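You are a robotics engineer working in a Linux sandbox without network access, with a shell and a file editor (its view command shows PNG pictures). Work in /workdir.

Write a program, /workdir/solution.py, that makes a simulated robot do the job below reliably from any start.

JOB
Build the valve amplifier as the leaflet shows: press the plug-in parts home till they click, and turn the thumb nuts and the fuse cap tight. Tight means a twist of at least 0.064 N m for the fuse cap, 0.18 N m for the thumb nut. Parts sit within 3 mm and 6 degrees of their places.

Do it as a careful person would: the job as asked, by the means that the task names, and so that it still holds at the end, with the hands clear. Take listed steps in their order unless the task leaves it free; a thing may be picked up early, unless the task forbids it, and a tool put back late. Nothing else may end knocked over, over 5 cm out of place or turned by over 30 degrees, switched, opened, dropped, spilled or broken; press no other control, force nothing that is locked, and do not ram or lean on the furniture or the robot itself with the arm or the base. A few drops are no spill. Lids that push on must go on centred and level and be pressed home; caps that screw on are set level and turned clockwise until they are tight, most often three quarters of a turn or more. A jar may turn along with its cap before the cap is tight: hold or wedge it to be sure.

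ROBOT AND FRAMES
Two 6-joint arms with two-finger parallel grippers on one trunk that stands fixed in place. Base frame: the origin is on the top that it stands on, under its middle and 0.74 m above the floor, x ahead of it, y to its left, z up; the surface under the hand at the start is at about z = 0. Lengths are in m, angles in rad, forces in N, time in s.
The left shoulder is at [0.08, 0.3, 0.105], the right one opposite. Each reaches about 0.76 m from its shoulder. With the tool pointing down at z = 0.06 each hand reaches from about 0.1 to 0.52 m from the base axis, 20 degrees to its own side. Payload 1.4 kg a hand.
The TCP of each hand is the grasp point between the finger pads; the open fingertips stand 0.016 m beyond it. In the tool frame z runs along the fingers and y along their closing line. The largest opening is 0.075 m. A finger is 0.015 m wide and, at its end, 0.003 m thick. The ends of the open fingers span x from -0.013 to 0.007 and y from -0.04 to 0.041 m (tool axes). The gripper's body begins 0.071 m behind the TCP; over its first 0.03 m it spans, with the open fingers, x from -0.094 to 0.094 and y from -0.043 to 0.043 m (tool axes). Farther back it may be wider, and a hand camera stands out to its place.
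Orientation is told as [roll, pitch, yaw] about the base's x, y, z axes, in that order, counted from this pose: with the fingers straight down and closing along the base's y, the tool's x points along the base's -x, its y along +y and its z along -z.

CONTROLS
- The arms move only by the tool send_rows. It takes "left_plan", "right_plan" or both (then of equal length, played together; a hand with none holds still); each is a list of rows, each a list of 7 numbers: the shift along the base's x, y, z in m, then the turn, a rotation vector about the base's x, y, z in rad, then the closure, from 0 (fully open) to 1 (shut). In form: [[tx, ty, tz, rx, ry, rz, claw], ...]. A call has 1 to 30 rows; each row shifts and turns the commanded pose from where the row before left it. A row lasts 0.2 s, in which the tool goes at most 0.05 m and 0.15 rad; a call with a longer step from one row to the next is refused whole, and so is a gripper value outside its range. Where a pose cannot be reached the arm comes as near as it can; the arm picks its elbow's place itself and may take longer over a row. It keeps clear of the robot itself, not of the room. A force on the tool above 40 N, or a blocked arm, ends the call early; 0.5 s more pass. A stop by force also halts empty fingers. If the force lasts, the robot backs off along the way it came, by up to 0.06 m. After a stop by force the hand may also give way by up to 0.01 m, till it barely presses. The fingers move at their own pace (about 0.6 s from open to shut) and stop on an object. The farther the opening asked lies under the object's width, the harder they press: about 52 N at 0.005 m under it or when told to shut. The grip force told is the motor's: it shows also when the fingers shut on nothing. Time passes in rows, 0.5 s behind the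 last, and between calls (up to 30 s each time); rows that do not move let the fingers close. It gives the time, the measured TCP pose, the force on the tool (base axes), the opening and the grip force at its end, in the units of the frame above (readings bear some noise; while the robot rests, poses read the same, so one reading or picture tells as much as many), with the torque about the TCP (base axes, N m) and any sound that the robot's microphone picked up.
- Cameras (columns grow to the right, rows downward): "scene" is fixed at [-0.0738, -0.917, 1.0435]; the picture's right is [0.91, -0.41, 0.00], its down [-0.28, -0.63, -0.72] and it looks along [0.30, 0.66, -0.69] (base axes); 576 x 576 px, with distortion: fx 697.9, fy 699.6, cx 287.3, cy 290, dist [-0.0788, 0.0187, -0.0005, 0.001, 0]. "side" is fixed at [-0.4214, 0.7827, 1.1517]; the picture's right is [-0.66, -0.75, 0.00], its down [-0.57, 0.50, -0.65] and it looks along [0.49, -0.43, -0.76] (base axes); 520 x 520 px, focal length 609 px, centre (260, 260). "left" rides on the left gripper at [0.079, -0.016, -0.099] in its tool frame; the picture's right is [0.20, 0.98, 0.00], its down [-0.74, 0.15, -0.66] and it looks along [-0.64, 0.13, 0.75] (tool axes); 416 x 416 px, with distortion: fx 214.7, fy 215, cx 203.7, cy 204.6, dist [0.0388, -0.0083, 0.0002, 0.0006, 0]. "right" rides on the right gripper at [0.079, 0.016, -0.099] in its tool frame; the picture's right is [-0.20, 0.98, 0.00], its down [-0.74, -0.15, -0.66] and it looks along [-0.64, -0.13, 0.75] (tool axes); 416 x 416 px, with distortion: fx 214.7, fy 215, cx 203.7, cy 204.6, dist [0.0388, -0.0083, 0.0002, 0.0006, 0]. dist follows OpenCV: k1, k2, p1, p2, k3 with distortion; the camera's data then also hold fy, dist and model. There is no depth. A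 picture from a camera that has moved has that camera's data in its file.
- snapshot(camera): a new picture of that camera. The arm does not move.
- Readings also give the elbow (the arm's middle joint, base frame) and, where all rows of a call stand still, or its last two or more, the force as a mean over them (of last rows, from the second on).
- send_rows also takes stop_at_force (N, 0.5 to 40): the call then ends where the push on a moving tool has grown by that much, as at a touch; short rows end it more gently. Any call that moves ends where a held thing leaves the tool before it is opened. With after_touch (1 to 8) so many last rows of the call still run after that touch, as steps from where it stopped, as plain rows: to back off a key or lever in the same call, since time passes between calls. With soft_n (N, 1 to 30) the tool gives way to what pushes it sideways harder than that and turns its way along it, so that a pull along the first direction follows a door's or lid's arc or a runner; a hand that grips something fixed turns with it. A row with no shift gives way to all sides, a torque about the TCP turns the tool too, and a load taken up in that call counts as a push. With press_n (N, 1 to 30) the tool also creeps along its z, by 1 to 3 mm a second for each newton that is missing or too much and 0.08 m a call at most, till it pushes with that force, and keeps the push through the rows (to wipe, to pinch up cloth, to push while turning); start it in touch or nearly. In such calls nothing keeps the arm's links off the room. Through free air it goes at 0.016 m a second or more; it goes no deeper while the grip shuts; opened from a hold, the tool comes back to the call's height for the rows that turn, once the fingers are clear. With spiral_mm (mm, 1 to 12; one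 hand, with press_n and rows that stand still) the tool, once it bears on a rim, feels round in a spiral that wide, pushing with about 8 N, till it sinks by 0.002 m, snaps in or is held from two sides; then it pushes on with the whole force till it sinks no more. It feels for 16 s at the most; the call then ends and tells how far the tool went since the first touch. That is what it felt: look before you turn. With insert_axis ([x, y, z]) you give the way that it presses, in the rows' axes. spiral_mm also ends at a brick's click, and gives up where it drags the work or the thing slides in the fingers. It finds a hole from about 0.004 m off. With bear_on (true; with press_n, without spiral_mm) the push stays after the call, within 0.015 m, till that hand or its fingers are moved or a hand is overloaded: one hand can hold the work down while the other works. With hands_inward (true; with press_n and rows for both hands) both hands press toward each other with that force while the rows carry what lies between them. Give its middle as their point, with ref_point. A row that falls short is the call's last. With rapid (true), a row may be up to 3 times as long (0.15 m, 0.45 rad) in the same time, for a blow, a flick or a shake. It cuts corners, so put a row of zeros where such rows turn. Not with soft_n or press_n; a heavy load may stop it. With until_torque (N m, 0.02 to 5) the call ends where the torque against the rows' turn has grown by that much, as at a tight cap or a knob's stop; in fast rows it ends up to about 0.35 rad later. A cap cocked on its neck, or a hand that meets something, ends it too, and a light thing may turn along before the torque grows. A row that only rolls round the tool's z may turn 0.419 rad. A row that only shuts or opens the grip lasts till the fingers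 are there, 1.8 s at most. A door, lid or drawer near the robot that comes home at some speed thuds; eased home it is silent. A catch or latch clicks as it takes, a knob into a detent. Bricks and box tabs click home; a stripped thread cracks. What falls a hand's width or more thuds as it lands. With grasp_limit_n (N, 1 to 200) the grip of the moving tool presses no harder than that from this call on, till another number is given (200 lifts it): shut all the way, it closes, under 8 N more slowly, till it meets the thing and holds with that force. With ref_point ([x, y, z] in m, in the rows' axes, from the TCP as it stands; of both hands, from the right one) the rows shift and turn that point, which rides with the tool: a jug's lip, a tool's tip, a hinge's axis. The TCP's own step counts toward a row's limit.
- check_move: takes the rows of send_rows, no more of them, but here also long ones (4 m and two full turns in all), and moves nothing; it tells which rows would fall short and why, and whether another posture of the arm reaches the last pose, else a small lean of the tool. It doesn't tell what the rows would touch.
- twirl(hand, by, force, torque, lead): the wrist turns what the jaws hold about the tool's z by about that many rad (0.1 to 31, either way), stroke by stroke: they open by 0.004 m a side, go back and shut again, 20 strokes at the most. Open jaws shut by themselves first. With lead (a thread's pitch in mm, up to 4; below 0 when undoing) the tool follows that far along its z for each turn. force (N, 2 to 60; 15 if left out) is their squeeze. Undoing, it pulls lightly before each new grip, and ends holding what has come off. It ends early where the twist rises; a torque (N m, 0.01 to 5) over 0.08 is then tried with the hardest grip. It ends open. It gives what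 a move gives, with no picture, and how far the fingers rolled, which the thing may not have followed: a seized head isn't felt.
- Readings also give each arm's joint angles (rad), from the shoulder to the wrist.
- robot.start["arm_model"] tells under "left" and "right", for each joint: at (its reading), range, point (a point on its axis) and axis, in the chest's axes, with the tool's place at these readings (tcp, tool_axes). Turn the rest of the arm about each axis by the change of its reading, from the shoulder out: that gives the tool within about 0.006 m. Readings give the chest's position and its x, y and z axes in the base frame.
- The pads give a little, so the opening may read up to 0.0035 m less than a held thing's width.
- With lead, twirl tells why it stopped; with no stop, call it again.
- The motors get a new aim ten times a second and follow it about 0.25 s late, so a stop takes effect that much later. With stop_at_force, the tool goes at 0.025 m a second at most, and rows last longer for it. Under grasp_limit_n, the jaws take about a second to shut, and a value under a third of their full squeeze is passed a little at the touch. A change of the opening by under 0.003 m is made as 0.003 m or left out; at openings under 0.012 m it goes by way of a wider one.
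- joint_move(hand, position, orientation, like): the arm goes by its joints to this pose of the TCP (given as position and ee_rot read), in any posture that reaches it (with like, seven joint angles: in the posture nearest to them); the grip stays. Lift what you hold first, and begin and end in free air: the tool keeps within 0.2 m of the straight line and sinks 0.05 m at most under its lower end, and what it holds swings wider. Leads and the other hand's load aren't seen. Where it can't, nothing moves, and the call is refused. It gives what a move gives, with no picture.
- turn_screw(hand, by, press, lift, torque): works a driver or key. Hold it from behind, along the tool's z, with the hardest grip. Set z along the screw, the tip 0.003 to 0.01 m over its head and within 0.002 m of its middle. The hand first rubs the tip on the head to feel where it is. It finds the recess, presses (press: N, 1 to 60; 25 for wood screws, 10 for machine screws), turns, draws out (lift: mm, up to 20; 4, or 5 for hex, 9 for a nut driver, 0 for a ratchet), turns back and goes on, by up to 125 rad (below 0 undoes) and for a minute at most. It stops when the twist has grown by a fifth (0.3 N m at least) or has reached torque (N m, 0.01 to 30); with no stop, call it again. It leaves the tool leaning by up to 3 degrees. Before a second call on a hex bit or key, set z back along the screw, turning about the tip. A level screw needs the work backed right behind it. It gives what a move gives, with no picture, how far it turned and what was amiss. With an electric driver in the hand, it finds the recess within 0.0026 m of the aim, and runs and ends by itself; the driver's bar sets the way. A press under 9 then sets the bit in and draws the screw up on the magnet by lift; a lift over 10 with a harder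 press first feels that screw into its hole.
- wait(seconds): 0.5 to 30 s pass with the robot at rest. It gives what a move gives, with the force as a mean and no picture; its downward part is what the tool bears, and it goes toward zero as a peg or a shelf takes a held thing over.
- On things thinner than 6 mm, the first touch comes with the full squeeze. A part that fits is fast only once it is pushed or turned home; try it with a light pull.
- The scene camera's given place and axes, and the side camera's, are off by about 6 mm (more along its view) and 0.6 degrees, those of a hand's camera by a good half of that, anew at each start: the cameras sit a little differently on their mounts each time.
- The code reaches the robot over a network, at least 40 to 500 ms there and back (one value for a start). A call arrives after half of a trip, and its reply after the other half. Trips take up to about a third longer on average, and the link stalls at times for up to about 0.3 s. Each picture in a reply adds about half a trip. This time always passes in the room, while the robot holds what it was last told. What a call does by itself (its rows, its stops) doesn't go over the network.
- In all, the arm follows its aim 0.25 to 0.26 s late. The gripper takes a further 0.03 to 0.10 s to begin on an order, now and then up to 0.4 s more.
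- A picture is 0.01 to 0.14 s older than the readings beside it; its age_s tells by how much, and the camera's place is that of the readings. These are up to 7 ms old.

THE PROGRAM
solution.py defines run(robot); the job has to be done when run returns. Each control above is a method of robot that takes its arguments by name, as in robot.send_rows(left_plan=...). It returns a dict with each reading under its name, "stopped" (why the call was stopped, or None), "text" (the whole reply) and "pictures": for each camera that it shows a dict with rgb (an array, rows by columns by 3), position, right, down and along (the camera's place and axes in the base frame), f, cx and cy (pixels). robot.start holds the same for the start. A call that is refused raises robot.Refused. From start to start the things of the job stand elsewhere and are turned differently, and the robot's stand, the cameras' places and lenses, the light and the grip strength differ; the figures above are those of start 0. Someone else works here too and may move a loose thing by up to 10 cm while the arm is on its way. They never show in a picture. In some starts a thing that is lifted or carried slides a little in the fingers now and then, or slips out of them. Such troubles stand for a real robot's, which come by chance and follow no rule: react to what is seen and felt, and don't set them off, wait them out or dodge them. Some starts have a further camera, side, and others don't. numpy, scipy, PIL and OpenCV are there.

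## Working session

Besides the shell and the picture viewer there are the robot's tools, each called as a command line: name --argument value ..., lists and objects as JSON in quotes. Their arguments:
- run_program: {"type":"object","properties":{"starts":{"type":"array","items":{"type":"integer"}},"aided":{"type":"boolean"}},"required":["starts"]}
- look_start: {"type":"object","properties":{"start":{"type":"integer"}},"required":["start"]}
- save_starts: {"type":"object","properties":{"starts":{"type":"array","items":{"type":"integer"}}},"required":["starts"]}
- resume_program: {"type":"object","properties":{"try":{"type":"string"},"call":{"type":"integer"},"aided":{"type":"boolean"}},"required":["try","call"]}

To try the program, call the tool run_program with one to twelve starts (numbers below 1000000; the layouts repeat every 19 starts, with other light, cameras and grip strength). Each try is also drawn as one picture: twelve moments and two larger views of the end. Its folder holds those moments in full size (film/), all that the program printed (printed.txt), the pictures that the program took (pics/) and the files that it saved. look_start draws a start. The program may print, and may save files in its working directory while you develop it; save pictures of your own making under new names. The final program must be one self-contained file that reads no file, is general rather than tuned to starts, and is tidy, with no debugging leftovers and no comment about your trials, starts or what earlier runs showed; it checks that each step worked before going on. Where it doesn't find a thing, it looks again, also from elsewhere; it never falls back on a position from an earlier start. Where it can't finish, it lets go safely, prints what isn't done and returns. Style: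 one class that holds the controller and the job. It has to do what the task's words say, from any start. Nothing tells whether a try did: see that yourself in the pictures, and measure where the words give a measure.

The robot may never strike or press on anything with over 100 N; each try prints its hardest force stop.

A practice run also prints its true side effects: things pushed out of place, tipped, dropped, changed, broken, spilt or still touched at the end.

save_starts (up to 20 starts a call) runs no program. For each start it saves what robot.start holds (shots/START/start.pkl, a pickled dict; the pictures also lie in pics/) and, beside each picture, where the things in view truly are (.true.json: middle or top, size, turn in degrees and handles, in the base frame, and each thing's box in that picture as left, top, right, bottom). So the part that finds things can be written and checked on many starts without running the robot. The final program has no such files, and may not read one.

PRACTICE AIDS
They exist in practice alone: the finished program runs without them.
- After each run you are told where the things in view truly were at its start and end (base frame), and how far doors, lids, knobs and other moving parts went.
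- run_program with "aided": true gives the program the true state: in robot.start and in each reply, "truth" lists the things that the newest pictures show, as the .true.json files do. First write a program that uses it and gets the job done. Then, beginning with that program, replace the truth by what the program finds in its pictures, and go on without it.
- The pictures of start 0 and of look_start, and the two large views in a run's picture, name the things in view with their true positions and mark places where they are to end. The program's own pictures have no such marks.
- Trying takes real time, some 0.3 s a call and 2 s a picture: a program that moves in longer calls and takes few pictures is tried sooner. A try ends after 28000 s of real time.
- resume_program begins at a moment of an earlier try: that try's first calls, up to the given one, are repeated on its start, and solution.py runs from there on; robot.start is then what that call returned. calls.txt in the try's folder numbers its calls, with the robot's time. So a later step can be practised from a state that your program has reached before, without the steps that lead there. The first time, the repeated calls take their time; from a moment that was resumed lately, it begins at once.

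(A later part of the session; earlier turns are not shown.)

```bash
cd /workdir; wc -l src/*; cat build.sh; cat src/00_head.py src/10_geometry.py src/20_things.py
```

```text
    14 src/00_head.py
   170 src/10_geometry.py
   176 src/20_things.py
   238 src/30_vision.py
   218 src/35_find.py
   219 src/40_plan.py
   300 src/50_control.py
   159 src/55_find.py
   246 src/60_handle.py
   204 src/70_fit.py
    72 src/80_job.py
  2016 total
#!/bin/bash
# usage: build.sh [experiment files]
cd /workdir
if [ -z "$1" ]; then cat src/*.py > solution.py; else cat src/*.py dev/devlib.py "$@" > solution.py; fi
python3 -c "import ast;ast.parse(open('/workdir/solution.py').read())" && wc -l solution.py
"""Builds the valve amplifier of the leaflet with two arms."""
import functools
import itertools
import math
from types import SimpleNamespace as Record

import cv2
import numpy as np
from scipy.spatial.distance import cdist
from scipy.spatial.transform import Rotation

MM = .001
DEG = math.pi / 180

# ---------------------------------------------------------------- rigid motions

X, Y, Z = np.eye(3)


def pose(R=None, p=(0, 0, 0)):
    T = np.eye(4)
    if R is not None:
        T[:3, :3] = R
    T[:3, 3] = p
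    return T


def shift(x=0., y=0., z=0.):
    return pose(None, (x, y, z))


def turn(axis, angle):
    return pose(cv2.Rodrigues(np.asarray(axis, float) * angle)[0])


def inverse(T):
    return pose(T[:3, :3].T, -T[:3, :3].T @ T[:3, 3])


def from_twist(d):
    """Pose from a rotation vector and a shift."""
    return pose(cv2.Rodrigues(np.array(d[:3], float))[0], d[3:])


def to_twist(T):
    return np.r_[Rotation.from_matrix(T[:3, :3]).as_rotvec(), T[:3, 3]]


def apply(T, points):
    return np.asarray(points) @ T[:3, :3].T + T[:3, 3]


def unit(v):
    return v / (np.linalg.norm(v, axis=-1, keepdims=True) + 1e-12)


def along(axis, origin, side=X):
    """Pose at origin whose z is axis and whose x lies as near to side as it can."""
    z = unit(np.asarray(axis, float))
    y = np.cross(z, side)
    y = unit(y if np.linalg.norm(y) > .05 else np.cross(z, np.roll(side, 1)))
    return pose(np.c_[np.cross(y, z), y, z], origin)


def planar(x, y, yaw):
    return shift(x, y) @ turn(Z, yaw)


def angle_between(a, b):
    return math.acos(np.clip(unit(a) @ unit(b), -1, 1))


# ---------------------------------------------------------------- the arms

HANDS = ("left", "right")
OTHER = {"left": "right", "right": "left"}
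SIDE = {"left": 1, "right": -1}
ROOT = {hand: np.array([.06, .3 * SIDE[hand], .105]) for hand in HANDS}
DOWN = pose(np.diag([-1., 1, -1]))      # the tool, fingers down, at no roll, pitch or yaw
UPPER_ARM, FOREARM, WRIST, CRANK = .264, .2522, .0737, .2402
TCP = shift(.044, 0, .1666)             # seen from the last joint
OPEN = .075
LIFT = .025                             # how far a part is lifted straight off what it lies on
# Joints: base turn, shoulder, elbow, wrist pitch, wrist swing, roll.
JOINT_AXES = np.array([Z, Y, Y, Y, -X, Z])
JOINT_STEPS = np.array([[0, 0, 0], [.02, 0, 0], [0, 0, UPPER_ARM], [0, 0, FOREARM],
                        [0, 0, WRIST], [0, 0, 0]])
JOINT_ZERO = np.array([0, 0, -CRANK, CRANK, 0, 0])
LOWER = np.array([-2.3, -1.2, .45, -1.5, -1.3, -2.02])
UPPER = np.array([2.3, 1.9, 2.95, 1.52, 1.3, 2.02])
BACKLASH = np.array([1.7, .6, 0, 0, 1.2, .6]) * 1e-3
CROSS = np.array([np.cross(np.eye(3), axis) for axis in JOINT_AXES])


def link_frames(root, q):
    """Frames of the six links and of the tool for joint angles q (..., 6)."""
    angle = (np.asarray(q) + JOINT_ZERO)[..., None, None]
    steps = np.zeros(angle.shape[:-2] + (4, 4))
    steps[..., :3, :3] = np.eye(3) + np.sin(angle) * CROSS + (1 - np.cos(angle)) * (CROSS @ CROSS)
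    steps[..., :3, 3] = JOINT_STEPS
    steps[..., 3, 3] = 1
    frames = [root @ steps[..., 0, :, :]]
    for j in range(1, 6):
        frames.append(frames[-1] @ steps[..., j, :, :])
    return np.stack(frames + [frames[-1] @ TCP], -3)


def joint_angles(root, T):
    """Elbow-up joint angles for tool poses T (..., 4, 4); NaN where out of reach."""
    T = inverse(root) @ T @ inverse(TCP)
    w, tool_x, tool_z = T[..., :3, 3], T[..., :3, 0], T[..., :3, 2]
    base = np.arctan2(w[..., 1], w[..., 0])
    out = np.stack([np.cos(base), np.sin(base), 0 * base], -1)
    left = np.cross(Z, out)
    swing = np.arcsin(np.clip((tool_z * left).sum(-1), -1, 1))
    pitch = np.arctan2((tool_z * out).sum(-1), tool_z[..., 2]) % (2 * np.pi)
    a = np.hypot(w[..., 0], w[..., 1]) - .02 - WRIST * np.sin(pitch)
    b = w[..., 2] - WRIST * np.cos(pitch)
    c = (a * a + b * b - UPPER_ARM ** 2 - FOREARM ** 2) / (2 * UPPER_ARM * FOREARM)
    bend = np.arccos(np.where(abs(c) <= 1, c, np.nan))
    shoulder = np.arctan2(a, b) - np.arctan2(FOREARM * np.sin(bend), UPPER_ARM + FOREARM * c)
    zero_x = out * np.cos(pitch)[..., None] - Z * np.sin(pitch)[..., None]
    roll = np.arctan2((tool_x * np.cross(tool_z, zero_x)).sum(-1), (tool_x * zero_x).sum(-1))
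    return np.stack([base, shoulder, bend + CRANK, pitch - shoulder - bend - CRANK, swing, roll], -1)


def joint_lines(frames):
    """Direction of, and a point on, each joint's axis."""
    return np.einsum("...jab,jb->...ja", frames[..., :6, :3, :3], JOINT_AXES), frames[..., :6, :3, 3]


def gravity_load(root, q):
    """Moment of the hand's weight about each joint, per newton."""
    frames = link_frames(root, q)
    axes, points = joint_lines(frames)
    middle = frames[..., 5, :3, 3] + .04 * frames[..., 5, :3, 2]
    return (axes * np.cross(middle[..., None, :] - points, -Z)).sum(-1)


def joint_margin(q):
    """How far the nearest joint is from its limit; negative beyond it or out of reach."""
    return np.nan_to_num(np.minimum(q - LOWER, UPPER - q).min(-1), nan=-1)


# The robot as balls: rows of x, y, z, radius in mm.
FINGER_SECTIONS = [(13, -5, 5, 3.4), (7, -11, 6, 4.5), (0, -17, 6, 6), (-8, -25, 7, 8),  # z, x from,
                   (-17, -34, 7, 10.5), (-28, -45, 8, 14), (-41, -60, 9, 20), (-57, -94, 10, 26)]  # to, thickness


def finger_balls():
    balls = []
    for z, x0, x1, thick in FINGER_SECTIONS:
        count = int(np.clip((x1 - x0) / thick + 1, 3, 6))
        balls += [(x, thick / 2, z, thick / 2 + .5) for x in np.linspace(x0 + thick / 2, x1 - thick / 2, count)]
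    return np.array(balls) * MM


def hand_balls(hand):
    y = -16 * SIDE[hand]
    palm = [(x, side, -80, 17) for x in (-80, -55, -30, -5) for side in (-29, 0, 29)]
    motor = [(-44, 0, z, 33) for z in (-105, -135, -165)] + [(-78, side, -102, 18) for side in (-15, 15)]
    camera = [(88, y, -106, 25)] + [(x, y * (x + 44) / 127, -134 + (x + 44) * .22, 12) for x in (0, 20, 40, 60)]
    return np.array(palm + motor + camera) * MM


FINGER_BALLS = finger_balls()
HAND_BALLS = {hand: hand_balls(hand) for hand in HANDS}
LINK_BALLS = np.array([  # link, then a ball in its frame
    (0, 0, 0, -70, 48), (0, 10, 0, -35, 48), (1, 0, 0, 0, 52), (1, 0, 0, 50, 44), (1, 0, 0, 95, 40),
    (1, 0, 0, 135, 40), (1, 0, 0, 175, 40), (1, 0, 0, 215, 46), (2, 0, 0, 0, 56), (2, -50, 0, 10, 46),
    (2, -50, 0, 55, 46), (2, -40, 0, 95, 42), (2, -30, 0, 135, 40), (2, -18, 0, 175, 40), (2, -5, 0, 215, 40),
    (3, 0, 0, 0, 46), (3, -25, 0, 35, 38), (3, -62, 0, 74, 42)])


def robot_balls(hand, frames, width, load=None):
    """Centres (..., n, 3) and radii of the balls of an arm: links, hand, fingers, then the load."""
    finger = FINGER_BALLS + [0, width / 2, 0, 0]
    tool = np.vstack([HAND_BALLS[hand], finger, finger * [1, -1, 1, 1]] + ([] if load is None else [load]))
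    links = frames[..., LINK_BALLS[:, 0], :3, :]
    on_links = np.einsum("...nab,nb->...na", links[..., :3], LINK_BALLS[:, 1:4] * MM) + links[..., 3]
    on_tool = tool[:, :3] @ np.swapaxes(frames[..., 6, :3, :3], -1, -2) + frames[..., 6, None, :3, 3]
    return np.concatenate([on_links, on_tool], -2), np.r_[LINK_BALLS[:, 4] * MM, tool[:, 3]]



# ---------------------------------------------------------------- the things

COLOURS = dict(  # of the ends or the top, and of the sides
    mat=[(65, 90, 105)] * 2, plate=[(160, 150, 130)] * 2, red=[(95, 30, 25), (60, 22, 26)],
    white=[(215, 205, 175), (135, 125, 100)], brass=[(140, 120, 55), (105, 88, 38)],
    copper=[(170, 125, 50), (130, 92, 35)], steel=[(150, 140, 120), (115, 107, 90)],
    brown=[(60, 45, 33), (38, 32, 25)], black=[(36, 36, 31), (22, 22, 19)], gold=[(125, 100, 40), (62, 56, 29)],
    cream=[(155, 153, 125), (85, 88, 75)], scarlet=[(110, 40, 33), (50, 23, 25)], blue=[(32, 54, 98)] * 2,
    grey=[(46, 60, 67)] * 2, core=[(52, 53, 45)] * 2, pins=[(63, 68, 65)] * 2, tin=[(102, 104, 92)] * 2,
    orange=[(160, 90, 55), (110, 58, 35)], wood=[(150, 110, 60), (90, 66, 38)], paper=[(185, 175, 150)] * 2)


def shape(tubes=(), boxes=(), spacing=2):
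    """A thing as tubes (x, y, inner and outer radius, foot, top, colour) and boxes (corner, corner, colour) in mm.

    Tubes of glass are solid but do not show.
    """
    shows = np.array([item[-1] != "glass" for item in tubes], bool)
    colours = [COLOURS[item[-1]] for item in list(tubes) + list(boxes) if item[-1] != "glass"]
    tubes = np.array([item[:6] for item in tubes], float).reshape(-1, 6) * MM
    boxes = np.array([item[:2] for item in boxes], float).reshape(-1, 2, 3) * MM
    corners = [(x + s * r, y + s * r, z) for x, y, _, r, z0, z1 in tubes for s, z in ((-1, z0), (1, z1))]
    corners = np.vstack([np.reshape(corners, (-1, 3)), boxes.reshape(-1, 3)])
    low, high = corners.min(0), corners.max(0)
    return Record(solid=tubes, tubes=tubes[shows], boxes=boxes, colours=np.array(colours, float), spacing=spacing * MM,
                  middle=(low + high) / 2, half=(high - low) / 2)


def turned(*rings):
    """A round part from rings (inner and outer radius, foot, top, colour); its z points up once it is fitted."""
    return shape([(0, 0) + ring for ring in rings])


def valve(length):
    return turned((0, 6.5, 0, 13.5, "pins"), (0, 10.7, 7, length - 7, "glass"), (0, 7, length - 7, length, "glass"),
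                  (0, 8.2, 13.5, length - 10, "core"), (0, 5.5, length - 10, length - 7, "core"))


PLATE = 52
BOTH = (-1, 1)
CHASSIS = shape(
    [tube for s in BOTH for tube in (
        (s * 88, -45, 0, 13.3, PLATE, 59, "white"), (s * 29.3, -45, 0, 13.3, PLATE, 59, "white"),
        (s * 62.2, 11.4, 18, 20, PLATE, 60.5, "brass"), (s * 118.4, 75.6, 0, 2.9, PLATE, 103.4, "steel"),
        (s * 145.4, -45, 0, 5, PLATE, 89, "copper"), (s * 145.4, -45, 0, 3, 89, 103, "steel"),
        (s * 58.1, -91.9, 0, 3, PLATE, 65.2, "steel"))]
    + [(0, 11.4, 9.4, 16.9, PLATE, 62.9, "brown"), (-135.2, 11.4, 0, 6.7, PLATE, 71.8, "black")],
    [((-157.4, -107.2, PLATE - .1), (157.4, 107.2, PLATE), "plate"), ((-165, -115, 12), (165, 115, 48.5), "red"),
     ((-43.8, 49.4, PLATE), (43.8, 105.4, 108.5), "black")], spacing=4.5)

WELLS = [(-65, -30, 9.7), (0, -30, 7.4), (0, 30, 7.4), (65, -30, 7.4), (65, 30, 7.4)]
FUSE_IN_RACK = shift(-.065, .03, .008)
CRADLE = .014                                   # the height at which the guard lies on it
LEAFLET_LEAN = turn(Y, 30 * DEG)
TABLE = np.array([(-.09, -.65), (.8, .65)])     # about its middle

SHAPES = {
    "chassis": CHASSIS,
    "transformer": turned((3.4, 28, 0, 13, "black"), (3.4, 28, 13, 28.5, "gold"), (3.4, 28, 28.5, 42, "black")),
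    "nut": turned((3.3, 7, 0, 3.5, "gold"), (3.3, 12.6, 3.5, 14, "gold"), (0, 3.3, 13.5, 13.6, "black")),
    "fuse": turned((0, 3, 0, 32, "cream")),
    "fuse cap": turned((0, 11.2, 0, 23.5, "scarlet")),
    "rectifier": turned((0, 9, 0, 11, "core"), (0, 16, 11, 27, "brown"), (0, 14.8, 27, 80, "glass"), (0, 9, 80, 88, "glass"),
                        (0, 10.5, 27, 79, "core"), (0, 7, 79, 82, "core")),
    "capacitor": turned((0, 17, 0, 11, "blue"), (0, 17.6, 11, 51.8, "blue"), (0, 13.5, 51.8, 52, "grey")),
    "input valve": valve(54),
    "output valve": valve(77),
    "can": turned((12, 13.5, 0, 49, "tin"), (6, 13.5, 49, 50, "tin"), (0, 12, 1, 48.5, "black")),
    "guard": shape([], [((-158, -23, 0), (158, 23, 5), "orange")], spacing=4),
    "knob": turned((0, 13.7, 0, 17.5, "cream"), (0, 12.5, 17.5, 19, "cream"), (0, 8.8, 19, 19.2, "gold")),
    "rack": shape([(x, y, 0, r, 18, 18.1, "brown") for x, y, r in WELLS] + [(-65, 30, 4, 9.7, 18, 24, "wood")],
                  [((-95, -60, 0), (95, 60, 18), "wood")], spacing=4),
    "cradle": shape([], [((-65, -20, 0), (65, 20, 14), "wood")] + [((x - 6, y - 4, 0), (x + 6, y + 4, 22), "wood")
                                                                  for x in (-58, 58) for y in (-28, 28)]),
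    "leaflet": shape([], [((0, -210, 0), (175, 210, 297), "paper")], spacing=8),
    "stand": shape([(0, 0, 0, 52, 0, 45, "black"), (0, 0, 0, 40, 45, 110, "black"), (-22, 0, 0, 38, 110, 200, "black"),
                    (-65, 0, 0, 45, 200, 330, "black"), (-140, 0, 0, 75, 330, 900, "black")],
                   [((16, y - 104, 0), (104, y + 104, 4), "black") for y in (-300, 300)]),
    "room": shape([], [((800, -900, 0), (900, 900, 900), "paper")] + [((-400, y - 50, 0), (900, y + 50, 900), "paper")
                                                                      for y in (-840, 840)]),
}


def part(width, hold, heights, sweep, places, fix=None, inset=0, glass=False, over=0):
    """How a part is fitted, in mm: its width; the TCP's height over its foot; the heights at which its foot meets its
    place, comes to rest, and is home; how far it is slid about to find the way in; its places on the chassis; and what
    makes it fast. A long part is taken off the mat at inset from its foot. What stands higher than the place is passed at over.
    """
    entry, rest, seat = np.array(heights) * MM
    return Record(width=width * MM, hold=hold * MM, entry=entry, rest=rest, seat=seat, sweep=sweep * MM,
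                  places=np.array(places) * MM, fix=fix, inset=inset * MM, glass=glass, over=max(over * MM, entry))


def pair(x, y):
    return [(x, y), (-x, y)]


PARTS = {
    "transformer": part(56, 23, (106, 52, 52), 2.5, pair(118.4, 75.6)),
    "nut": part(25, 19, (106, 100, 94), 2.5, pair(118.4, 75.6) + pair(145.4, -45), "screw"),
    "fuse": part(6, 38, (71.8, 52, 52), 2.5, [(-135.2, 11.4)]),
    "fuse cap": part(22, 24, (72.5, 67, 64), 3, [(-135.2, 11.4)], "screw"),
    "rectifier": part(29.5, 48, (62.9, 53, 52), 3, [(0, 11.4)], "press", 19, True),
    "capacitor": part(35, 42, (60.5, 53, 52), 3, pair(62.2, 11.4), "press", 15),
    "input valve": part(21, 41, (59, 54, 53), 4, pair(29.3, -45), "press", 14, True),
    "output valve": part(21, 44, (59, 54, 53), 4, pair(88, -45), "press", 14, True),
    "can": part(26.5, 41, (107, 59, 59), 2, pair(29.3, -45), "press", 13),
    "guard": part(46, 9, (109.5, 89, 89), 2.5, [(0, -45)], over=131),
    "knob": part(27, 21, (65.2, 54, 53), 3, pair(58.1, -91.9), "press"),
}
THREADS = {"nut": Record(pitch=MM, squeeze=45, torque=.25), "fuse cap": Record(pitch=MM, squeeze=30, torque=.12)}
ROUND = [kind for kind in PARTS if kind not in ("fuse", "guard")]      # the parts that stand or lie on the mat
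STEPS = [(kind, number) for kind in PARTS for number in range(min(len(PARTS[kind].places), 2))]
STEPS[-2:-2] = [("nut", 2), ("nut", 3)]


def thing(kind, T):
    return Record(kind=kind, shape=SHAPES[kind], T=T, fitted=False, known_end=False, gain=0., rivals=[])


def centre(item):
    return apply(item.T, item.shape.middle)


def lies(item):
    return abs(item.T[2, 2]) < .7


def clearing(kind):
    """How far the hand has to rise to be clear of a part that it has fitted."""
    return max(2 * SHAPES[kind].middle[2] - PARTS[kind].hold, 0) + .028


def solids_of(things):
    """Things as rounded boxes: the motion into each one's frame, its half sizes and its corner radius."""
    frames, sizes = [], []
    for item in things:
        into = inverse(item.T)
        for x, y, _, r, z0, z1 in item.shape.solid:
            frames.append(shift(-x, -y, -(z0 + z1) / 2) @ into)
            sizes.append((r, r, (z1 - z0) / 2, r))
        for low, high in item.shape.boxes:
            frames.append(shift(*-(low + high) / 2) @ into)
            sizes.append((*(high - low) / 2, 0))
    return Record(frames=np.reshape(frames, (-1, 4, 4)), sizes=np.reshape(sizes, (-1, 4)))


def gap_to_solids(centres, radii, solids, far=.05):
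    """Distance of each ball from the nearest solid, up to far."""
    flat, radii = centres.reshape(-1, 3), np.broadcast_to(radii, centres.shape[:-1]).ravel()
    gap = np.full(len(flat), far)
    if len(solids.sizes):
        middles = -np.einsum("nba,nb->na", solids.frames[:, :3, :3], solids.frames[:, :3, 3])
        ball, solid = np.nonzero(cdist(flat, middles) - np.linalg.norm(solids.sizes[:, :3], axis=1) < (far + radii)[:, None])
        frames, sizes = solids.frames[solid], solids.sizes[solid]
        out = abs(np.einsum("nab,nb->na", frames[:, :3, :3], flat[ball]) + frames[:, :3, 3]) - sizes[:, :3]
        side = np.hypot(*np.maximum(out[:, :2] + sizes[:, 3:], 0).T) - sizes[:, 3]
        np.minimum.at(gap, ball, np.hypot(np.maximum(side, 0), np.maximum(out[:, 2], 0)) - radii[ball])
    return gap.reshape(centres.shape[:-1])


def balls_of(item):
    """Balls (x, y, z, radius) that fill a part, in its own frame."""
    balls = []
    for _, _, _, r, z0, z1 in item.shape.solid:
        small = min(r, max((z1 - z0) / 2, 3 * MM))
        ring = [(0, 0)] if small > .7 * r else [((r - small) * math.cos(a), (r - small) * math.sin(a))
                                                for a in np.arange(8) * np.pi / 4]
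        count = int(max(z1 - z0 - 2 * small, 0) / small + 1.9)
        balls += [(x, y, z, small) for x, y in ring for z in np.linspace(z0 + small, z1 - small, count)]
    for low, high in item.shape.boxes:
        balls += [(x, y, (low[2] + high[2]) / 2, 5 * MM) for x in np.linspace(low[0] + 4 * MM, high[0] - 4 * MM, 22)
                  for y in (low[1] + 4 * MM, high[1] - 4 * MM)]
    return np.array(balls)
```

```bash
cd /workdir; cat src/40_plan.py src/50_control.py
```

```text
# ---------------------------------------------------------------- planning and calibration

LEVERS = np.array([.5, .6, .45, .28, .22, .14])     # how far each joint moves the hand at most, per radian


def between(a, b, step=.02):
    """Postures from a to b, so near together that nothing on the arm jumps by more than step."""
    return np.linspace(a, b, int(np.linalg.norm((b - a) * LEVERS) * 1.3 / step) + 2)


def find_way(free, start, goal, random):
    """Corners of a way from one posture to another on which free(postures) holds, or None."""
    def clear(a, b):
        return free(between(a, b)).all()

    def trace(tree, index):
        return [] if index is None else trace(tree, tree[index][1]) + [tree[index][0]]

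    def grow(tree, target):
        index = int(np.argmin([np.linalg.norm((q - target) * LEVERS) for q, _ in tree]))
        line = between(tree[index][0], target)
        count = int(np.argmin(np.r_[free(line), False]))
        if count == len(line) or count > 2:
            tree.append((line[count - 1 if count == len(line) else count - 2], index))
        return count == len(line)

    if clear(start, goal):
        return [start, goal]
    trees = [(start, None)], [(goal, None)]
    for attempt in range(300):
        first, second = trees[attempt % 2], trees[1 - attempt % 2]
        target = start + (goal - start) * random.random() + random.normal(size=6) * min(.25 + attempt / 80, .9)
        grow(first, np.clip(target - [0, .25, .15, 0, 0, 0], LOWER + .1, UPPER - .1))
        if grow(second, first[-1][0]):
            way = trace(trees[0], len(trees[0]) - 1) + trace(trees[1], len(trees[1]) - 1)[-2::-1]
            for _ in range(2):
                dense = [q for a, b in zip(way, way[1:]) for q in between(a, b, .12)[:-1]] + way[-1:]
                way, index = dense[:1], 0
                while index < len(dense) - 1:
                    index = next(k for k in range(len(dense) - 1, index, -1) if k == index + 1 or clear(dense[index], dense[k]))
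                    way.append(dense[index])
                way.reverse()
            return way
    return None


def rows_along(hand, aims, pace=1.):
    """Rows that take the commanded joint angles through these aims, starting and ending gently."""
    def rows(q):
        T = link_frames(pose(None, ROOT[hand]), q)[:, 6]
        return np.c_[np.diff(T[:, :3, 3], axis=0),
                     Rotation.from_matrix(T[1:, :3, :3] @ T[:-1, :3, :3].transpose(0, 2, 1)).as_rotvec()]

    aims = np.vstack([between(a, b, .01)[:-1] for a, b in zip(aims, aims[1:])] + [aims[-1]])
    fine = rows(aims)
    needed = np.max([np.linalg.norm(fine[:, :3], axis=1) / .048, np.linalg.norm(fine[:, 3:], axis=1) / .145,
                     abs(np.diff(aims, axis=0)).max(1) / .25], axis=0)
    time = np.r_[0, np.cumsum(needed / pace + 1e-9)]
    for count in itertools.count(1):
        steps = np.minimum(np.minimum(np.arange(count), np.arange(count)[::-1]) + 1, 2.5) / 2.5
        if steps.sum() >= time[-1]:
            marks = np.r_[0, steps.cumsum()] * time[-1] / steps.sum()
            return list(rows(np.array([np.interp(marks, time, joint) for joint in aims.T]).T))


def grasp(height, lean=0., depth=0.):
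    """The tool in a part's frame: it points at the axis at this height, leans from it, and stays back by depth."""
    return shift(z=height) @ turn(Y, lean) @ DOWN @ shift(z=-depth)


def turns(count=24):
    return np.array([turn(Z, angle) for angle in np.arange(count) * 2 * np.pi / count])


def shifts(direction, lengths):
    return np.array([pose(None, direction * length) for length in lengths])


def spins(kind, count=30):
    """The turns about its z that leave a part as it is."""
    return turns(2 if kind == "guard" else count)


def top_grasps(kind):
    """Grasps along a part's axis, leaning more or less, and what each costs."""
    leans = np.array([0, -8, 8, -15, 16, 24, 32]) * DEG
    offsets = np.array([0, -30, 30, -58, 58, -85, 85] if kind == "guard" else [0]) * MM
    return (np.array([shift(x) @ grasp(PARTS[kind].hold, lean) for x in offsets for lean in leans]),
            np.add.outer((offsets / .05) ** 2, 5 * abs(leans)).ravel())


def meeting_grasps(giver, grip, kind, grasps, costs):
    """The taker's grasps with its fingers across the giver's, so that each hand centres the part one way, and their costs."""
    def hand_at(hand, T, stages):
        balls = [robot_balls(hand, np.tile(T @ shift(z=-back), (7, 1, 1)), PARTS[kind].width + spare) for back, spare in stages]
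        return [np.concatenate([part[len(LINK_BALLS):] for part in parts]) for parts in zip(*balls)]

    across = math.atan2(grip[1, 1], grip[1, 0])
    grasps = np.vstack([turn(Z, across + half) @ grasps for half in (0, np.pi)])
    costs = np.tile(np.array(costs, float), 2)
    giving = hand_at(giver, np.eye(4), ((0, 0), (0, .014), (.012, .014), (.03, .014)))
    for k, held in enumerate(grasps):
        centres, radii = hand_at(OTHER[giver], grip @ held, ((0, 0), (0, .022), (.02, .022)))
        gaps = (cdist(centres, giving[0]) - giving[1]).min(1) - radii
        costs[k] += np.inf if gaps.min() < MM else (np.maximum(1 - gaps / (.004 + radii), 0) ** 2).sum() / 6
    return grasps, costs


def side_grasps(heights, tilts, rolls, skews=(0,)):
    """Grasps across a lying part, whose x is up, and what each costs. A tilt is an angle and whether the hand is turned round."""
    options = list(itertools.product(heights, tilts, rolls, skews))
    return (np.array([shift(z=height) @ turn(X, skew * DEG) @ turn(Z, roll * DEG) @ grasp(0, (90 + tilt) * DEG) @ turn(Z, np.pi * back)
                      for height, (tilt, back), roll, skew in options]),
            np.array([(tilt / 50) ** 2 + (roll / 20) ** 2 + (skew / 18) ** 2 for _, (tilt, _), roll, skew in options]))


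def lying(kind):
    """The pose of a round part that lies at the origin, along x."""
    radius, _, middle = SHAPES[kind].half
    return along(X, radius * Z, Z) @ shift(z=-middle)


@functools.lru_cache(None)
def foot_grasps(giver, kind):
    """Grasps by the foot of a lying part, and what each costs together with each top grasp of the other hand."""
    grasps, costs = side_grasps([PARTS[kind].inset], [(0, 0), (15, 0), (-15, 0), (28, 0), (30, 1), (40, 1)], (0, -10, 10, -20, 20))
    held = grasps @ shifts(-Z, clear_of_mat(lying(kind) @ grasps, PARTS[kind].width + .022))
    tops = top_grasps(kind)[0]
    meetings = np.array([meeting_grasps(giver, inverse(T), kind, tops, np.zeros(len(tops)))[1] for T in held])
    return grasps, costs[:, None] + meetings.reshape(len(held), 2, -1).min(1) / 2


def all_round(kind, grasps, costs):
    """These grasps from all sides."""
    return (spins(kind)[:, None] @ grasps).reshape(-1, 4, 4), np.tile(costs, len(spins(kind)))


def any_grasps(item):
    """Grasps that are good enough to move a part to a better spot."""
    middle = item.shape.middle[2]
    if item.kind == "guard":
        return all_round(item.kind, *top_grasps(item.kind))
    if lies(item):
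        heights = middle + max(middle - 14 * MM, 0) * np.array([0, -.5, .5, -1, 1])
        grasps, costs = side_grasps(heights, itertools.product(range(-50, 51, 10), (0, 1)), range(-32, 33, 8), (0, -25, 25))
        return grasps, costs + np.repeat(abs(heights - middle) * 15, len(costs) // 5)
    leans = np.arange(-60, 61, 10)
    grasps = np.array([grasp(max(middle, 2 * middle - 16 * MM), lean * DEG, 4 * MM) for lean in leans])
    return all_round(item.kind, grasps if item.T[2, 2] > 0 else shift(z=2 * middle) @ turn(X, np.pi) @ grasps, (leans / 35) ** 2)


def clear_of_mat(tools, width):
    """How far each tool pose has to stay back for its fingers to clear the mat."""
    fingers = FINGER_BALLS[:9] + [0, width / 2, 0, 0]
    fingers = np.vstack([fingers, fingers * [1, -1, 1, 1]])
    lowest = (tools[:, 2, :3] @ fingers[:, :3].T - fingers[:, 3]).min(1) + tools[:, 2, 3]
    return np.maximum(1.5 * MM - lowest, 0) / -tools[:, 2, 2]


# What differs between an arm and its readings: the root's pose, the joints' zeros, the camera's seat, and sag.
MOUNT = {"left": from_twist([-.5987, -.4877, 1.3038, .079, -.0164, -.0994]),
         "right": from_twist([-.5147, -.6322, 1.6907, .079, .0164, -.0994])}
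MODEL_SPREAD = np.array([.012] * 3 + [.008] * 3 + [.02] * 3 + [.05] * 3 + [.004] * 3 + [.002, .002, .006]
                        + [1e-6, .05, .05, .15, .15, .15])
CHASSIS_SPREAD = np.array([.02, .02, .02])          # turn, x, y
VIEW_NOISE = np.array([.0012] * 3 + [.0003] * 3)    # of a camera's pose, beyond the model


def arm_model(hand, values):
    return Record(root=pose(None, ROOT[hand]) @ from_twist(values[:6]), zero=values[6:12],
                  mount=MOUNT[hand] @ from_twist(values[12:18]), sag=values[18:])


def true_angles(model, motor, way=0):
    return motor + model.zero + model.sag * gravity_load(model.root, motor) - BACKLASH * way


def motor_angles(model, q, way=0):
    return q - model.zero - model.sag * gravity_load(model.root, q - model.zero) + BACKLASH * way


def seen_from(frame, axes, points):
    """Twists in a frame of turns about these lines."""
    R = frame[:3, :3]
    return np.c_[axes @ R, np.cross(axes, frame[:3, 3] - points) @ R].T


def camera_slopes(hand, values, motor, way, chassis):
    """A hand camera's pose, and how it moves against the chassis with both arms' models and the chassis' pose."""
    model = arm_model(hand, values.reshape(-1)[:48].reshape(2, 24)[HANDS.index(hand)])
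    frames = link_frames(model.root, true_angles(model, motor, way))
    T = frames[6] @ model.mount
    joints = seen_from(T, *joint_lines(frames))
    slides = np.r_[np.zeros((3, 3)), T[:3, :3].T]
    own = np.hstack([seen_from(T, np.eye(3), ROOT[hand]), slides, joints, np.eye(6), joints * gravity_load(model.root, motor)])
    both = [own, 0 * own] if hand == "left" else [0 * own, own]
    return T, np.hstack(both + [-seen_from(T, Z[None], chassis[:3, 3]), -slides[:, :2]])


def view_weight(told):
    """Information on a camera's pose from its picture, less what the model of the arm cannot follow."""
    return np.linalg.inv(np.linalg.inv(told + np.eye(6)) + np.diag(VIEW_NOISE ** 2))


def fit_models(sights, guess, values):
    """Both arms' models and the chassis' pose from sights of it; gives the values, that pose and their covariance."""
    prior = 1 / np.r_[MODEL_SPREAD, MODEL_SPREAD, CHASSIS_SPREAD] ** 2
    for round_ in range(5):
        chassis = shift(*values[49:]) @ guess @ turn(Z, values[48])
        H, g = np.diag(prior), -prior * values
        for sight in sights:
            T, J = camera_slopes(sight.hand, values, sight.motor, sight.way, chassis)
            error = to_twist(inverse(T) @ chassis @ sight.T)
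            weight = sight.weight / (1 + (round_ > 1) * error @ sight.weight @ error / 30)
            H, g = H + J.T @ weight @ J, g + J.T @ weight @ error
        values = values + np.linalg.solve(H, g)
    return values, shift(*values[49:]) @ guess @ turn(Z, values[48]), np.linalg.inv(H)


PARKED = {hand: np.array([.5 * SIDE[hand], -.35, 1.55, 1.2, 0, 0]) for hand in HANDS}
FRICTION = np.array([.8, 2.7, 2.3, 7, 7.5, 8.5]) * 1e-3      # how far each joint trails its command
STIFFNESS = np.array([450, 450, 450, 10, 10, 10])            # N m per radian


class Builder:
    """The controller of both arms, and the job."""

    def __init__(self, robot):
        self.robot = robot
        self.random = np.random.default_rng(0)
        self.things = [thing("stand", np.eye(4))]
        self.mats = dict.fromkeys(robot.start["pictures"], MAT)
        self.cameras = {name: given_pose(picture) for name, picture in robot.start["pictures"].items() if name not in HANDS}
        self.lenses = {name: lens_of(picture) for name, picture in robot.start["pictures"].items()}
        self.arms = {hand: Record(model=arm_model(hand, np.zeros(24)), trim=np.eye(4), motor=None, way=np.zeros(6),
                                  claw=0., load=None, grip=None) for hand in HANDS}
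        self.clicked, self.fitted, self.in_work = False, {}, None
        self.reply = self.read(robot.start)
        for arm in self.arms.values():
            arm.aim = arm.motor

    # ------------------------------------------------------------ the state of the arms

    def read(self, reply):
        self.clicked |= "snap" in reply["text"] or "click" in reply["text"]
        for hand, arm in self.arms.items():
            j, s = reply[hand + "_joint angles"], -SIDE[hand]
            motor = np.array([s * j[0], j[1], j[3], j[4], s * (np.pi / 2 - j[5]), s * j[6]])
            R = Rotation.from_euler("xyz", reply[hand + "_ee_rot"]).as_matrix()
            from_pose = joint_angles(pose(None, ROOT[hand]), pose(R @ DOWN[:3, :3], reply[hand + "_position"]))
            if (abs(from_pose - motor) < .02).all():
                motor = (motor + from_pose) / 2
            if arm.motor is not None:
                arm.way = np.where(abs(motor - arm.motor) > .003, np.sign(motor - arm.motor), arm.way)
            arm.motor, arm.width = motor, reply[hand + "_width"]
            arm.force, arm.torque = np.array(reply[hand + "_contact_force"]), np.array(reply[hand + "_ft_torque"])
            if arm.load:
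                arm.load.T = self.tool(hand) @ arm.grip
        return reply

    def posture(self, hand):
        arm = self.arms[hand]
        return true_angles(arm.model, arm.motor, arm.way)

    def root(self, hand):
        return self.arms[hand].trim @ self.arms[hand].model.root

    def tool(self, hand):
        return link_frames(self.root(hand), self.posture(hand))[6]

    def reach(self, hand, T):
        return joint_angles(self.root(hand), T)

    def reach_or_fail(self, hand, T):
        q = self.reach(hand, T)
        if np.isnan(q).any():
            raise RuntimeError(f"out of the {hand} arm's reach")
        return q

    def balls(self, hand, q=None, width=None, load=None):
        q = self.posture(hand) if q is None else q
        return robot_balls(hand, link_frames(self.root(hand), q), self.arms[hand].width if width is None else width, load)

    def load_balls(self, item, grip):
        if item is None:
            return None
        balls = balls_of(item)
        return np.c_[apply(grip, balls[:, :3]), balls[:, 3]]

    def surroundings(self, skip=()):
        """The solids that stand about, without the loads and the things to skip."""
        skip = [id(item) for item in list(skip) + [arm.load for arm in self.arms.values()]]
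        return solids_of([item for item in self.things if id(item) not in skip])

    def gaps(self, hand, postures, solids, width=None, load=None, other=None, floor=0.):
        """Distance of each of the arm's balls from the mat, the solids, the arm and other balls; -1 out of reach."""
        postures = np.asarray(postures)
        valid = joint_margin(postures - self.arms[hand].model.zero) > 0
        centres, radii = self.balls(hand, postures[valid], width, load)
        links = len(LINK_BALLS)
        least = np.minimum(gap_to_solids(centres, radii, solids), centres[..., 2] - radii - floor * (radii < .005))
        own = np.linalg.norm(centres[:, links:, None] - centres[:, None, :12], axis=-1) - radii[links:, None] - radii[:12]
        least[:, links:] = np.minimum(least[:, links:], own.min(2))
        if other is not None:
            apart = (cdist(centres.reshape(-1, 3), other[0]) - other[1]).min(1)
            least = np.minimum(least, apart.reshape(least.shape) - radii)
        gaps = np.full(postures.shape[:-1] + (len(radii) - 3,), -1.)
        gaps[valid] = least[:, 3:]
        return gaps

    def clearance(self, *arguments, **options):
        return self.gaps(*arguments, **options).min(-1)

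    def is_clear(self, hand, postures, margin):
        """Whether these postures keep a margin from everything, with the other arm parked."""
        return self.clearance(hand, postures, self.surroundings(), other=self.other_balls(hand, PARKED)) > margin

    def other_balls(self, hand, postures=None):
        """The other arm's balls, with the room that the robot wants round its links."""
        other = self.arms[OTHER[hand]]
        centres, radii = self.balls(OTHER[hand], postures and postures[OTHER[hand]], load=self.load_balls(other.load, other.grip))
        return centres, radii + .025 * (np.arange(len(radii)) < len(LINK_BALLS))

    # ------------------------------------------------------------ moving

    def send(self, hand, rows, **options):
        """Plays rows of shifts and turns with the hand's present closure; tells whether they ran to their end."""
        rows = [[float(v) for v in row] + [float(self.arms[hand].claw)] for row in rows]
        for first in range(0, len(rows), 30):
            self.reply = self.read(self.robot.send_rows(**{hand + "_plan": rows[first:first + 30]}, **options))
            if self.reply["stopped"]:
                return False
        return True

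    def drive(self, hand, *legs, pace=1., rest=0, touch=False, **options):
        """Goes through legs of postures, leading each joint by what its friction takes.

        In free air the command is then known from where the arm got to; in touch it is kept as it was given.
        """
        arm = self.arms[hand]
        aim, way, rows = arm.aim, arm.way, []
        at = true_angles(arm.model, aim - way * FRICTION, way)
        for leg in legs:
            aims = [aim]
            for q in leg:
                moves = abs(q - at) > FRICTION / 3
                way, at = np.where(moves, np.sign(q - at), way), np.where(moves, q, at)
                aims.append(motor_angles(arm.model, at, way) + way * FRICTION)
            aim, rows = aims[-1], rows + rows_along(hand, aims, pace)
        done = self.send(hand, rows + [np.zeros(6)] * rest, **options)
        if not done:
            arm.aim = arm.motor
        else:
            arm.way, arm.aim = way, aim if touch else arm.motor + way * FRICTION
        return done

    def travel(self, hand, goal, margin=.012, rest=0):
        """Goes round everything to a posture; nearer than margin only at the ends, or where there is no other way."""
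        arm = self.arms[hand]
        solids, load, balls = self.surroundings(), self.load_balls(arm.load, arm.grip), self.other_balls(hand)
        ends = np.clip([self.posture(hand), goal], LOWER + arm.model.zero + .002, UPPER + arm.model.zero - .002)
        width = max(arm.width, OPEN * (1 - arm.claw))
        room = self.clearance(hand, ends, solids, width, load, balls)

        def free(postures):
            away = np.linalg.norm((postures[:, None] - ends) * LEVERS, axis=-1)
            needed = care * np.minimum(margin, ((room - .002) / care + .1 * away).min(1))
            return self.clearance(hand, postures, solids, width, load, balls) > needed

        for care in (1, .6, .3):
            way = find_way(free, *ends, self.random)
            if way:
                break
        else:
            raise RuntimeError(f"no free way for the {hand} arm")
        if not self.drive(hand, *[[q] for q in way[1:]], rest=rest):
            raise RuntimeError(f"the {hand} arm was stopped: {self.reply['stopped']}")

    def park(self, hand):
        if abs(self.posture(hand) - PARKED[hand]).max() > .1:
            self.travel(hand, PARKED[hand], .02)

    def line(self, hand, start, end, step=.015):
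        """Postures that take the tool straight from one pose to another."""
        motion = to_twist(inverse(start) @ end)
        count = int(max(np.linalg.norm(motion[3:]) / step, np.linalg.norm(motion[:3]) / .14)) + 1
        return self.reach_or_fail(hand, np.array([start @ from_twist(motion * k / count) for k in range(1, count + 1)]))

    def glide(self, hand, T, step=.015, **options):
        return self.drive(hand, self.line(hand, self.tool(hand), T, step), **options)

    def settle(self, hand, T, tip=0., within=.7 * MM, tries=3):
        """Corrects the tool till the point that lies tip beyond it rests where this pose puts it."""
        for _ in range(tries):
            q, now = self.posture(hand), self.tool(hand)
            point, error = apply(now, tip * Z), apply(T, tip * Z) - apply(now, tip * Z)
            if np.linalg.norm(to_twist(inverse(now) @ T)[:3]) > 1.2 * DEG or np.linalg.norm(error) > 5 * MM:
                self.glide(hand, T, rest=1)
            elif np.linalg.norm(error) > within:
                axes, points = joint_lines(link_frames(self.root(hand), q))
                q[:3] += np.linalg.solve(np.cross(axes, point - points)[:3].T, error)
                self.drive(hand, [q], rest=1)

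    def bear(self, hand, T, force, tip=None, pace=.15):
        """Goes to a pose with the joints led so far that a point of the tool, or the held part's foot, pushes with a force."""
        q = self.reach_or_fail(hand, T)
        axes, points = joint_lines(link_frames(self.root(hand), q))
        tip = self.arms[hand].grip[:, 3] if tip is None else tip
        lead = np.cross(axes, (T @ tip)[:3] - points) @ force / STIFFNESS
        return self.drive(hand, [np.clip(q + lead, LOWER - .01, UPPER + .01)], pace=pace, rest=1, touch=True)

    def set_fingers(self, hand, width, **options):
        self.arms[hand].claw = float(np.clip(1 - width / OPEN, 0, 1))
        self.send(hand, [np.zeros(6)], **options)

    # ------------------------------------------------------------ looking

    def look(self, camera):
        picture = self.robot.snapshot(camera=camera)["pictures"][camera]
        T = self.tool(camera) @ self.arms[camera].model.mount if camera in HANDS else self.cameras[camera]
        centres, radii = (np.concatenate(part) for part in zip(*map(self.balls, HANDS)))
        lens, image = lens_of(picture), cv2.GaussianBlur(picture["rgb"].astype(np.float32), (0, 0), .6)
        mask = free_of(lens, len(image), apply(inverse(T), centres), radii)
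        mask[int(.69 * len(mask)):] *= camera not in HANDS
        self.mats[camera] = mat_tint(image, mask, self.mats[camera])
        return Record(image=image, lens=lens, T=T, mask=mask, mat=self.mats[camera])

    def look_from(self, hand, posture, margin=.015):
        self.park(OTHER[hand])
        self.travel(hand, posture, margin, rest=2)
        return self.look(hand)

    def about(self, item):
        """The things that may show beside this one."""
        return [other for other in self.things if other is not item and other.kind != "room"]

    def lookouts(self, hand, lowest, count, farthest=.48):
        """Postures drawn by chance that keep the hand above a height, and its camera's poses there."""
        q = self.random.uniform([-2, -.7, .7, .2, -.9, -1.9], [2, 1.1, 2.6, 1.4, .9, 1.9], (count, 6))
        frames = link_frames(self.root(hand), q)
        cameras = frames[:, 6] @ self.arms[hand].model.mount
        good = (frames[:, 6, 2, 3] > lowest) & (cameras[:, 2, 3] > lowest + .02) & (frames[:, 6, 2, 2] < -.2)
        good &= (frames[:, 6, 0, 3] > .02) & (frames[:, 6, 0, 3] < farthest)
        return q[good], cameras[good]

    def in_sight(self, hand, cameras, points):
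        """Points in the frames of these camera poses, and whether they show beyond the fingers."""
        local = (points.reshape(-1, 3) - cameras[:, None, :3, 3]) @ cameras[:, :3, :3]
        local = local.reshape(len(cameras), *points.shape)
        u, v = np.moveaxis(local[..., :2] / np.maximum(local[..., 2:], 1e-3), -1, 0)
        return local, (abs(u) < .85) & (v > -.85) & ((v < -.15) | ((u > -.25) & (u < .15) & (v < .3)))

    def find_chassis(self):
        """Finds the chassis and the table roughly in the fixed cameras."""
        for swing in (1, 0, -1):
            for hand in HANDS:
                self.drive(hand, [PARKED[hand] * [swing, 1, 1, 1, 1, 1]])
            for camera in self.cameras:
                view = self.look(camera)
                fits = [fit_edges(thing("chassis", T), [view], [], T, [.01, .01, .1, .03, .03, .005], (8, 5, 3, 2, 2))
                        for T in chassis_guesses(view)]
                best = max(fits, key=lambda fit: fit.share * fit.count)
                if best.share > .55 and best.count > 300:
                    self.chassis = thing("chassis", planar(*best.T[:2, 3], math.atan2(best.T[1, 0], best.T[0, 0])))
                    self.room = thing("room", shift(y=table_middle(view)))
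                    self.things += [self.chassis, self.room]
                    self.things += [thing("leaflet", self.room.T @ shift(.53, .12 * side) @ LEAFLET_LEAN) for side in BOTH]
                    return
        raise RuntimeError("the chassis is not to be seen")

    def calibrate(self, count=10):
        """Learns how each arm truly stands, and where the chassis is, from views of it in many postures."""
        guess, sights = self.chassis.T, []
        values, _, covariance = fit_models(sights, guess, np.zeros(51))
        marks = plane_grid((-.15, -.1), (.16, .11), .05, PLATE * MM).reshape(-1, 3)
        for hand in HANDS:
            for _ in range(2 * count):
                seen = sum(sight.hand == hand for sight in sights)
                if seen == count:
                    break
                self.travel(hand, self.best_lookout(hand, apply(self.chassis.T, marks), values, covariance, seen),
                            .035 if seen < 3 else .02, rest=2)
                view, arm = self.look(hand), self.arms[hand]
                J = camera_slopes(hand, values, arm.motor, arm.way, self.chassis.T)[1]
                doubt = J @ covariance @ J.T
                T = self.chassis.T
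                if np.trace(doubt[:3, :3]) > .015 ** 2:
                    T = search_edges(view, self.chassis, [], view.T, 1.5 * doubt, self.random)
                fit = fit_edges(thing("chassis", T), [view], [], view.T, [.05] * 3 + [.02] * 3, (12, 8, 5, 3, 2, 2))
                if fit.share > .55 and fit.count > 150:
                    sights.append(Record(hand=hand, motor=arm.motor, way=arm.way, T=inverse(fit.T) @ view.T,
                                         weight=view_weight(fit.told * 100 / fit.count)))
                    values, self.chassis.T, covariance = fit_models(sights, guess, values)
                    for name, own in zip(HANDS, values[:48].reshape(2, 24)):
                        self.arms[name].model = arm_model(name, own)
            else:
                raise RuntimeError(f"the {hand} camera does not make out the chassis")
            self.travel(hand, PARKED[hand], .02)

    def best_lookout(self, hand, marks, values, covariance, seen):
        """A clear posture not far off whose view of the marks would tell much about the arm."""
        postures, cameras = self.lookouts(hand, .19 if seen < 3 else .155, 20000)
        local, shown = self.in_sight(hand, cameras, marks)
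        worth = (shown / np.linalg.norm(local, axis=-1)).sum(1) * (shown.mean(1) > (.7 if seen < 2 else .4))
        some = self.random.permutation(np.argsort(-worth)[:150])[:80]
        some = some[self.clearance(hand, postures[some], self.surroundings(), other=self.balls(OTHER[hand])) > .04]
        gains = []
        for k in some:
            points = local[k][shown[k]]
            g = np.vstack([np.c_[np.tile(axis, (len(points), 1)), -points[:, :2] @ axis / points[:, 2]] / points[:, 2:]
                           for axis in np.eye(2)]) * self.lenses[hand].f[0]
            slopes = np.c_[np.cross(np.vstack([points, points]), g), g]
            J = camera_slopes(hand, values, postures[k], 0, self.chassis.T)[1]
            gain = np.linalg.slogdet(np.eye(6) + view_weight(slopes.T @ slopes) @ J @ covariance @ J.T)[1]
            gains.append(gain - 2 * np.linalg.norm((postures[k] - self.posture(hand)) * LEVERS))
        if not gains:
            raise RuntimeError(f"the {hand} camera cannot get a view of the chassis")
        return postures[some[int(np.argmax(gains))]]
```

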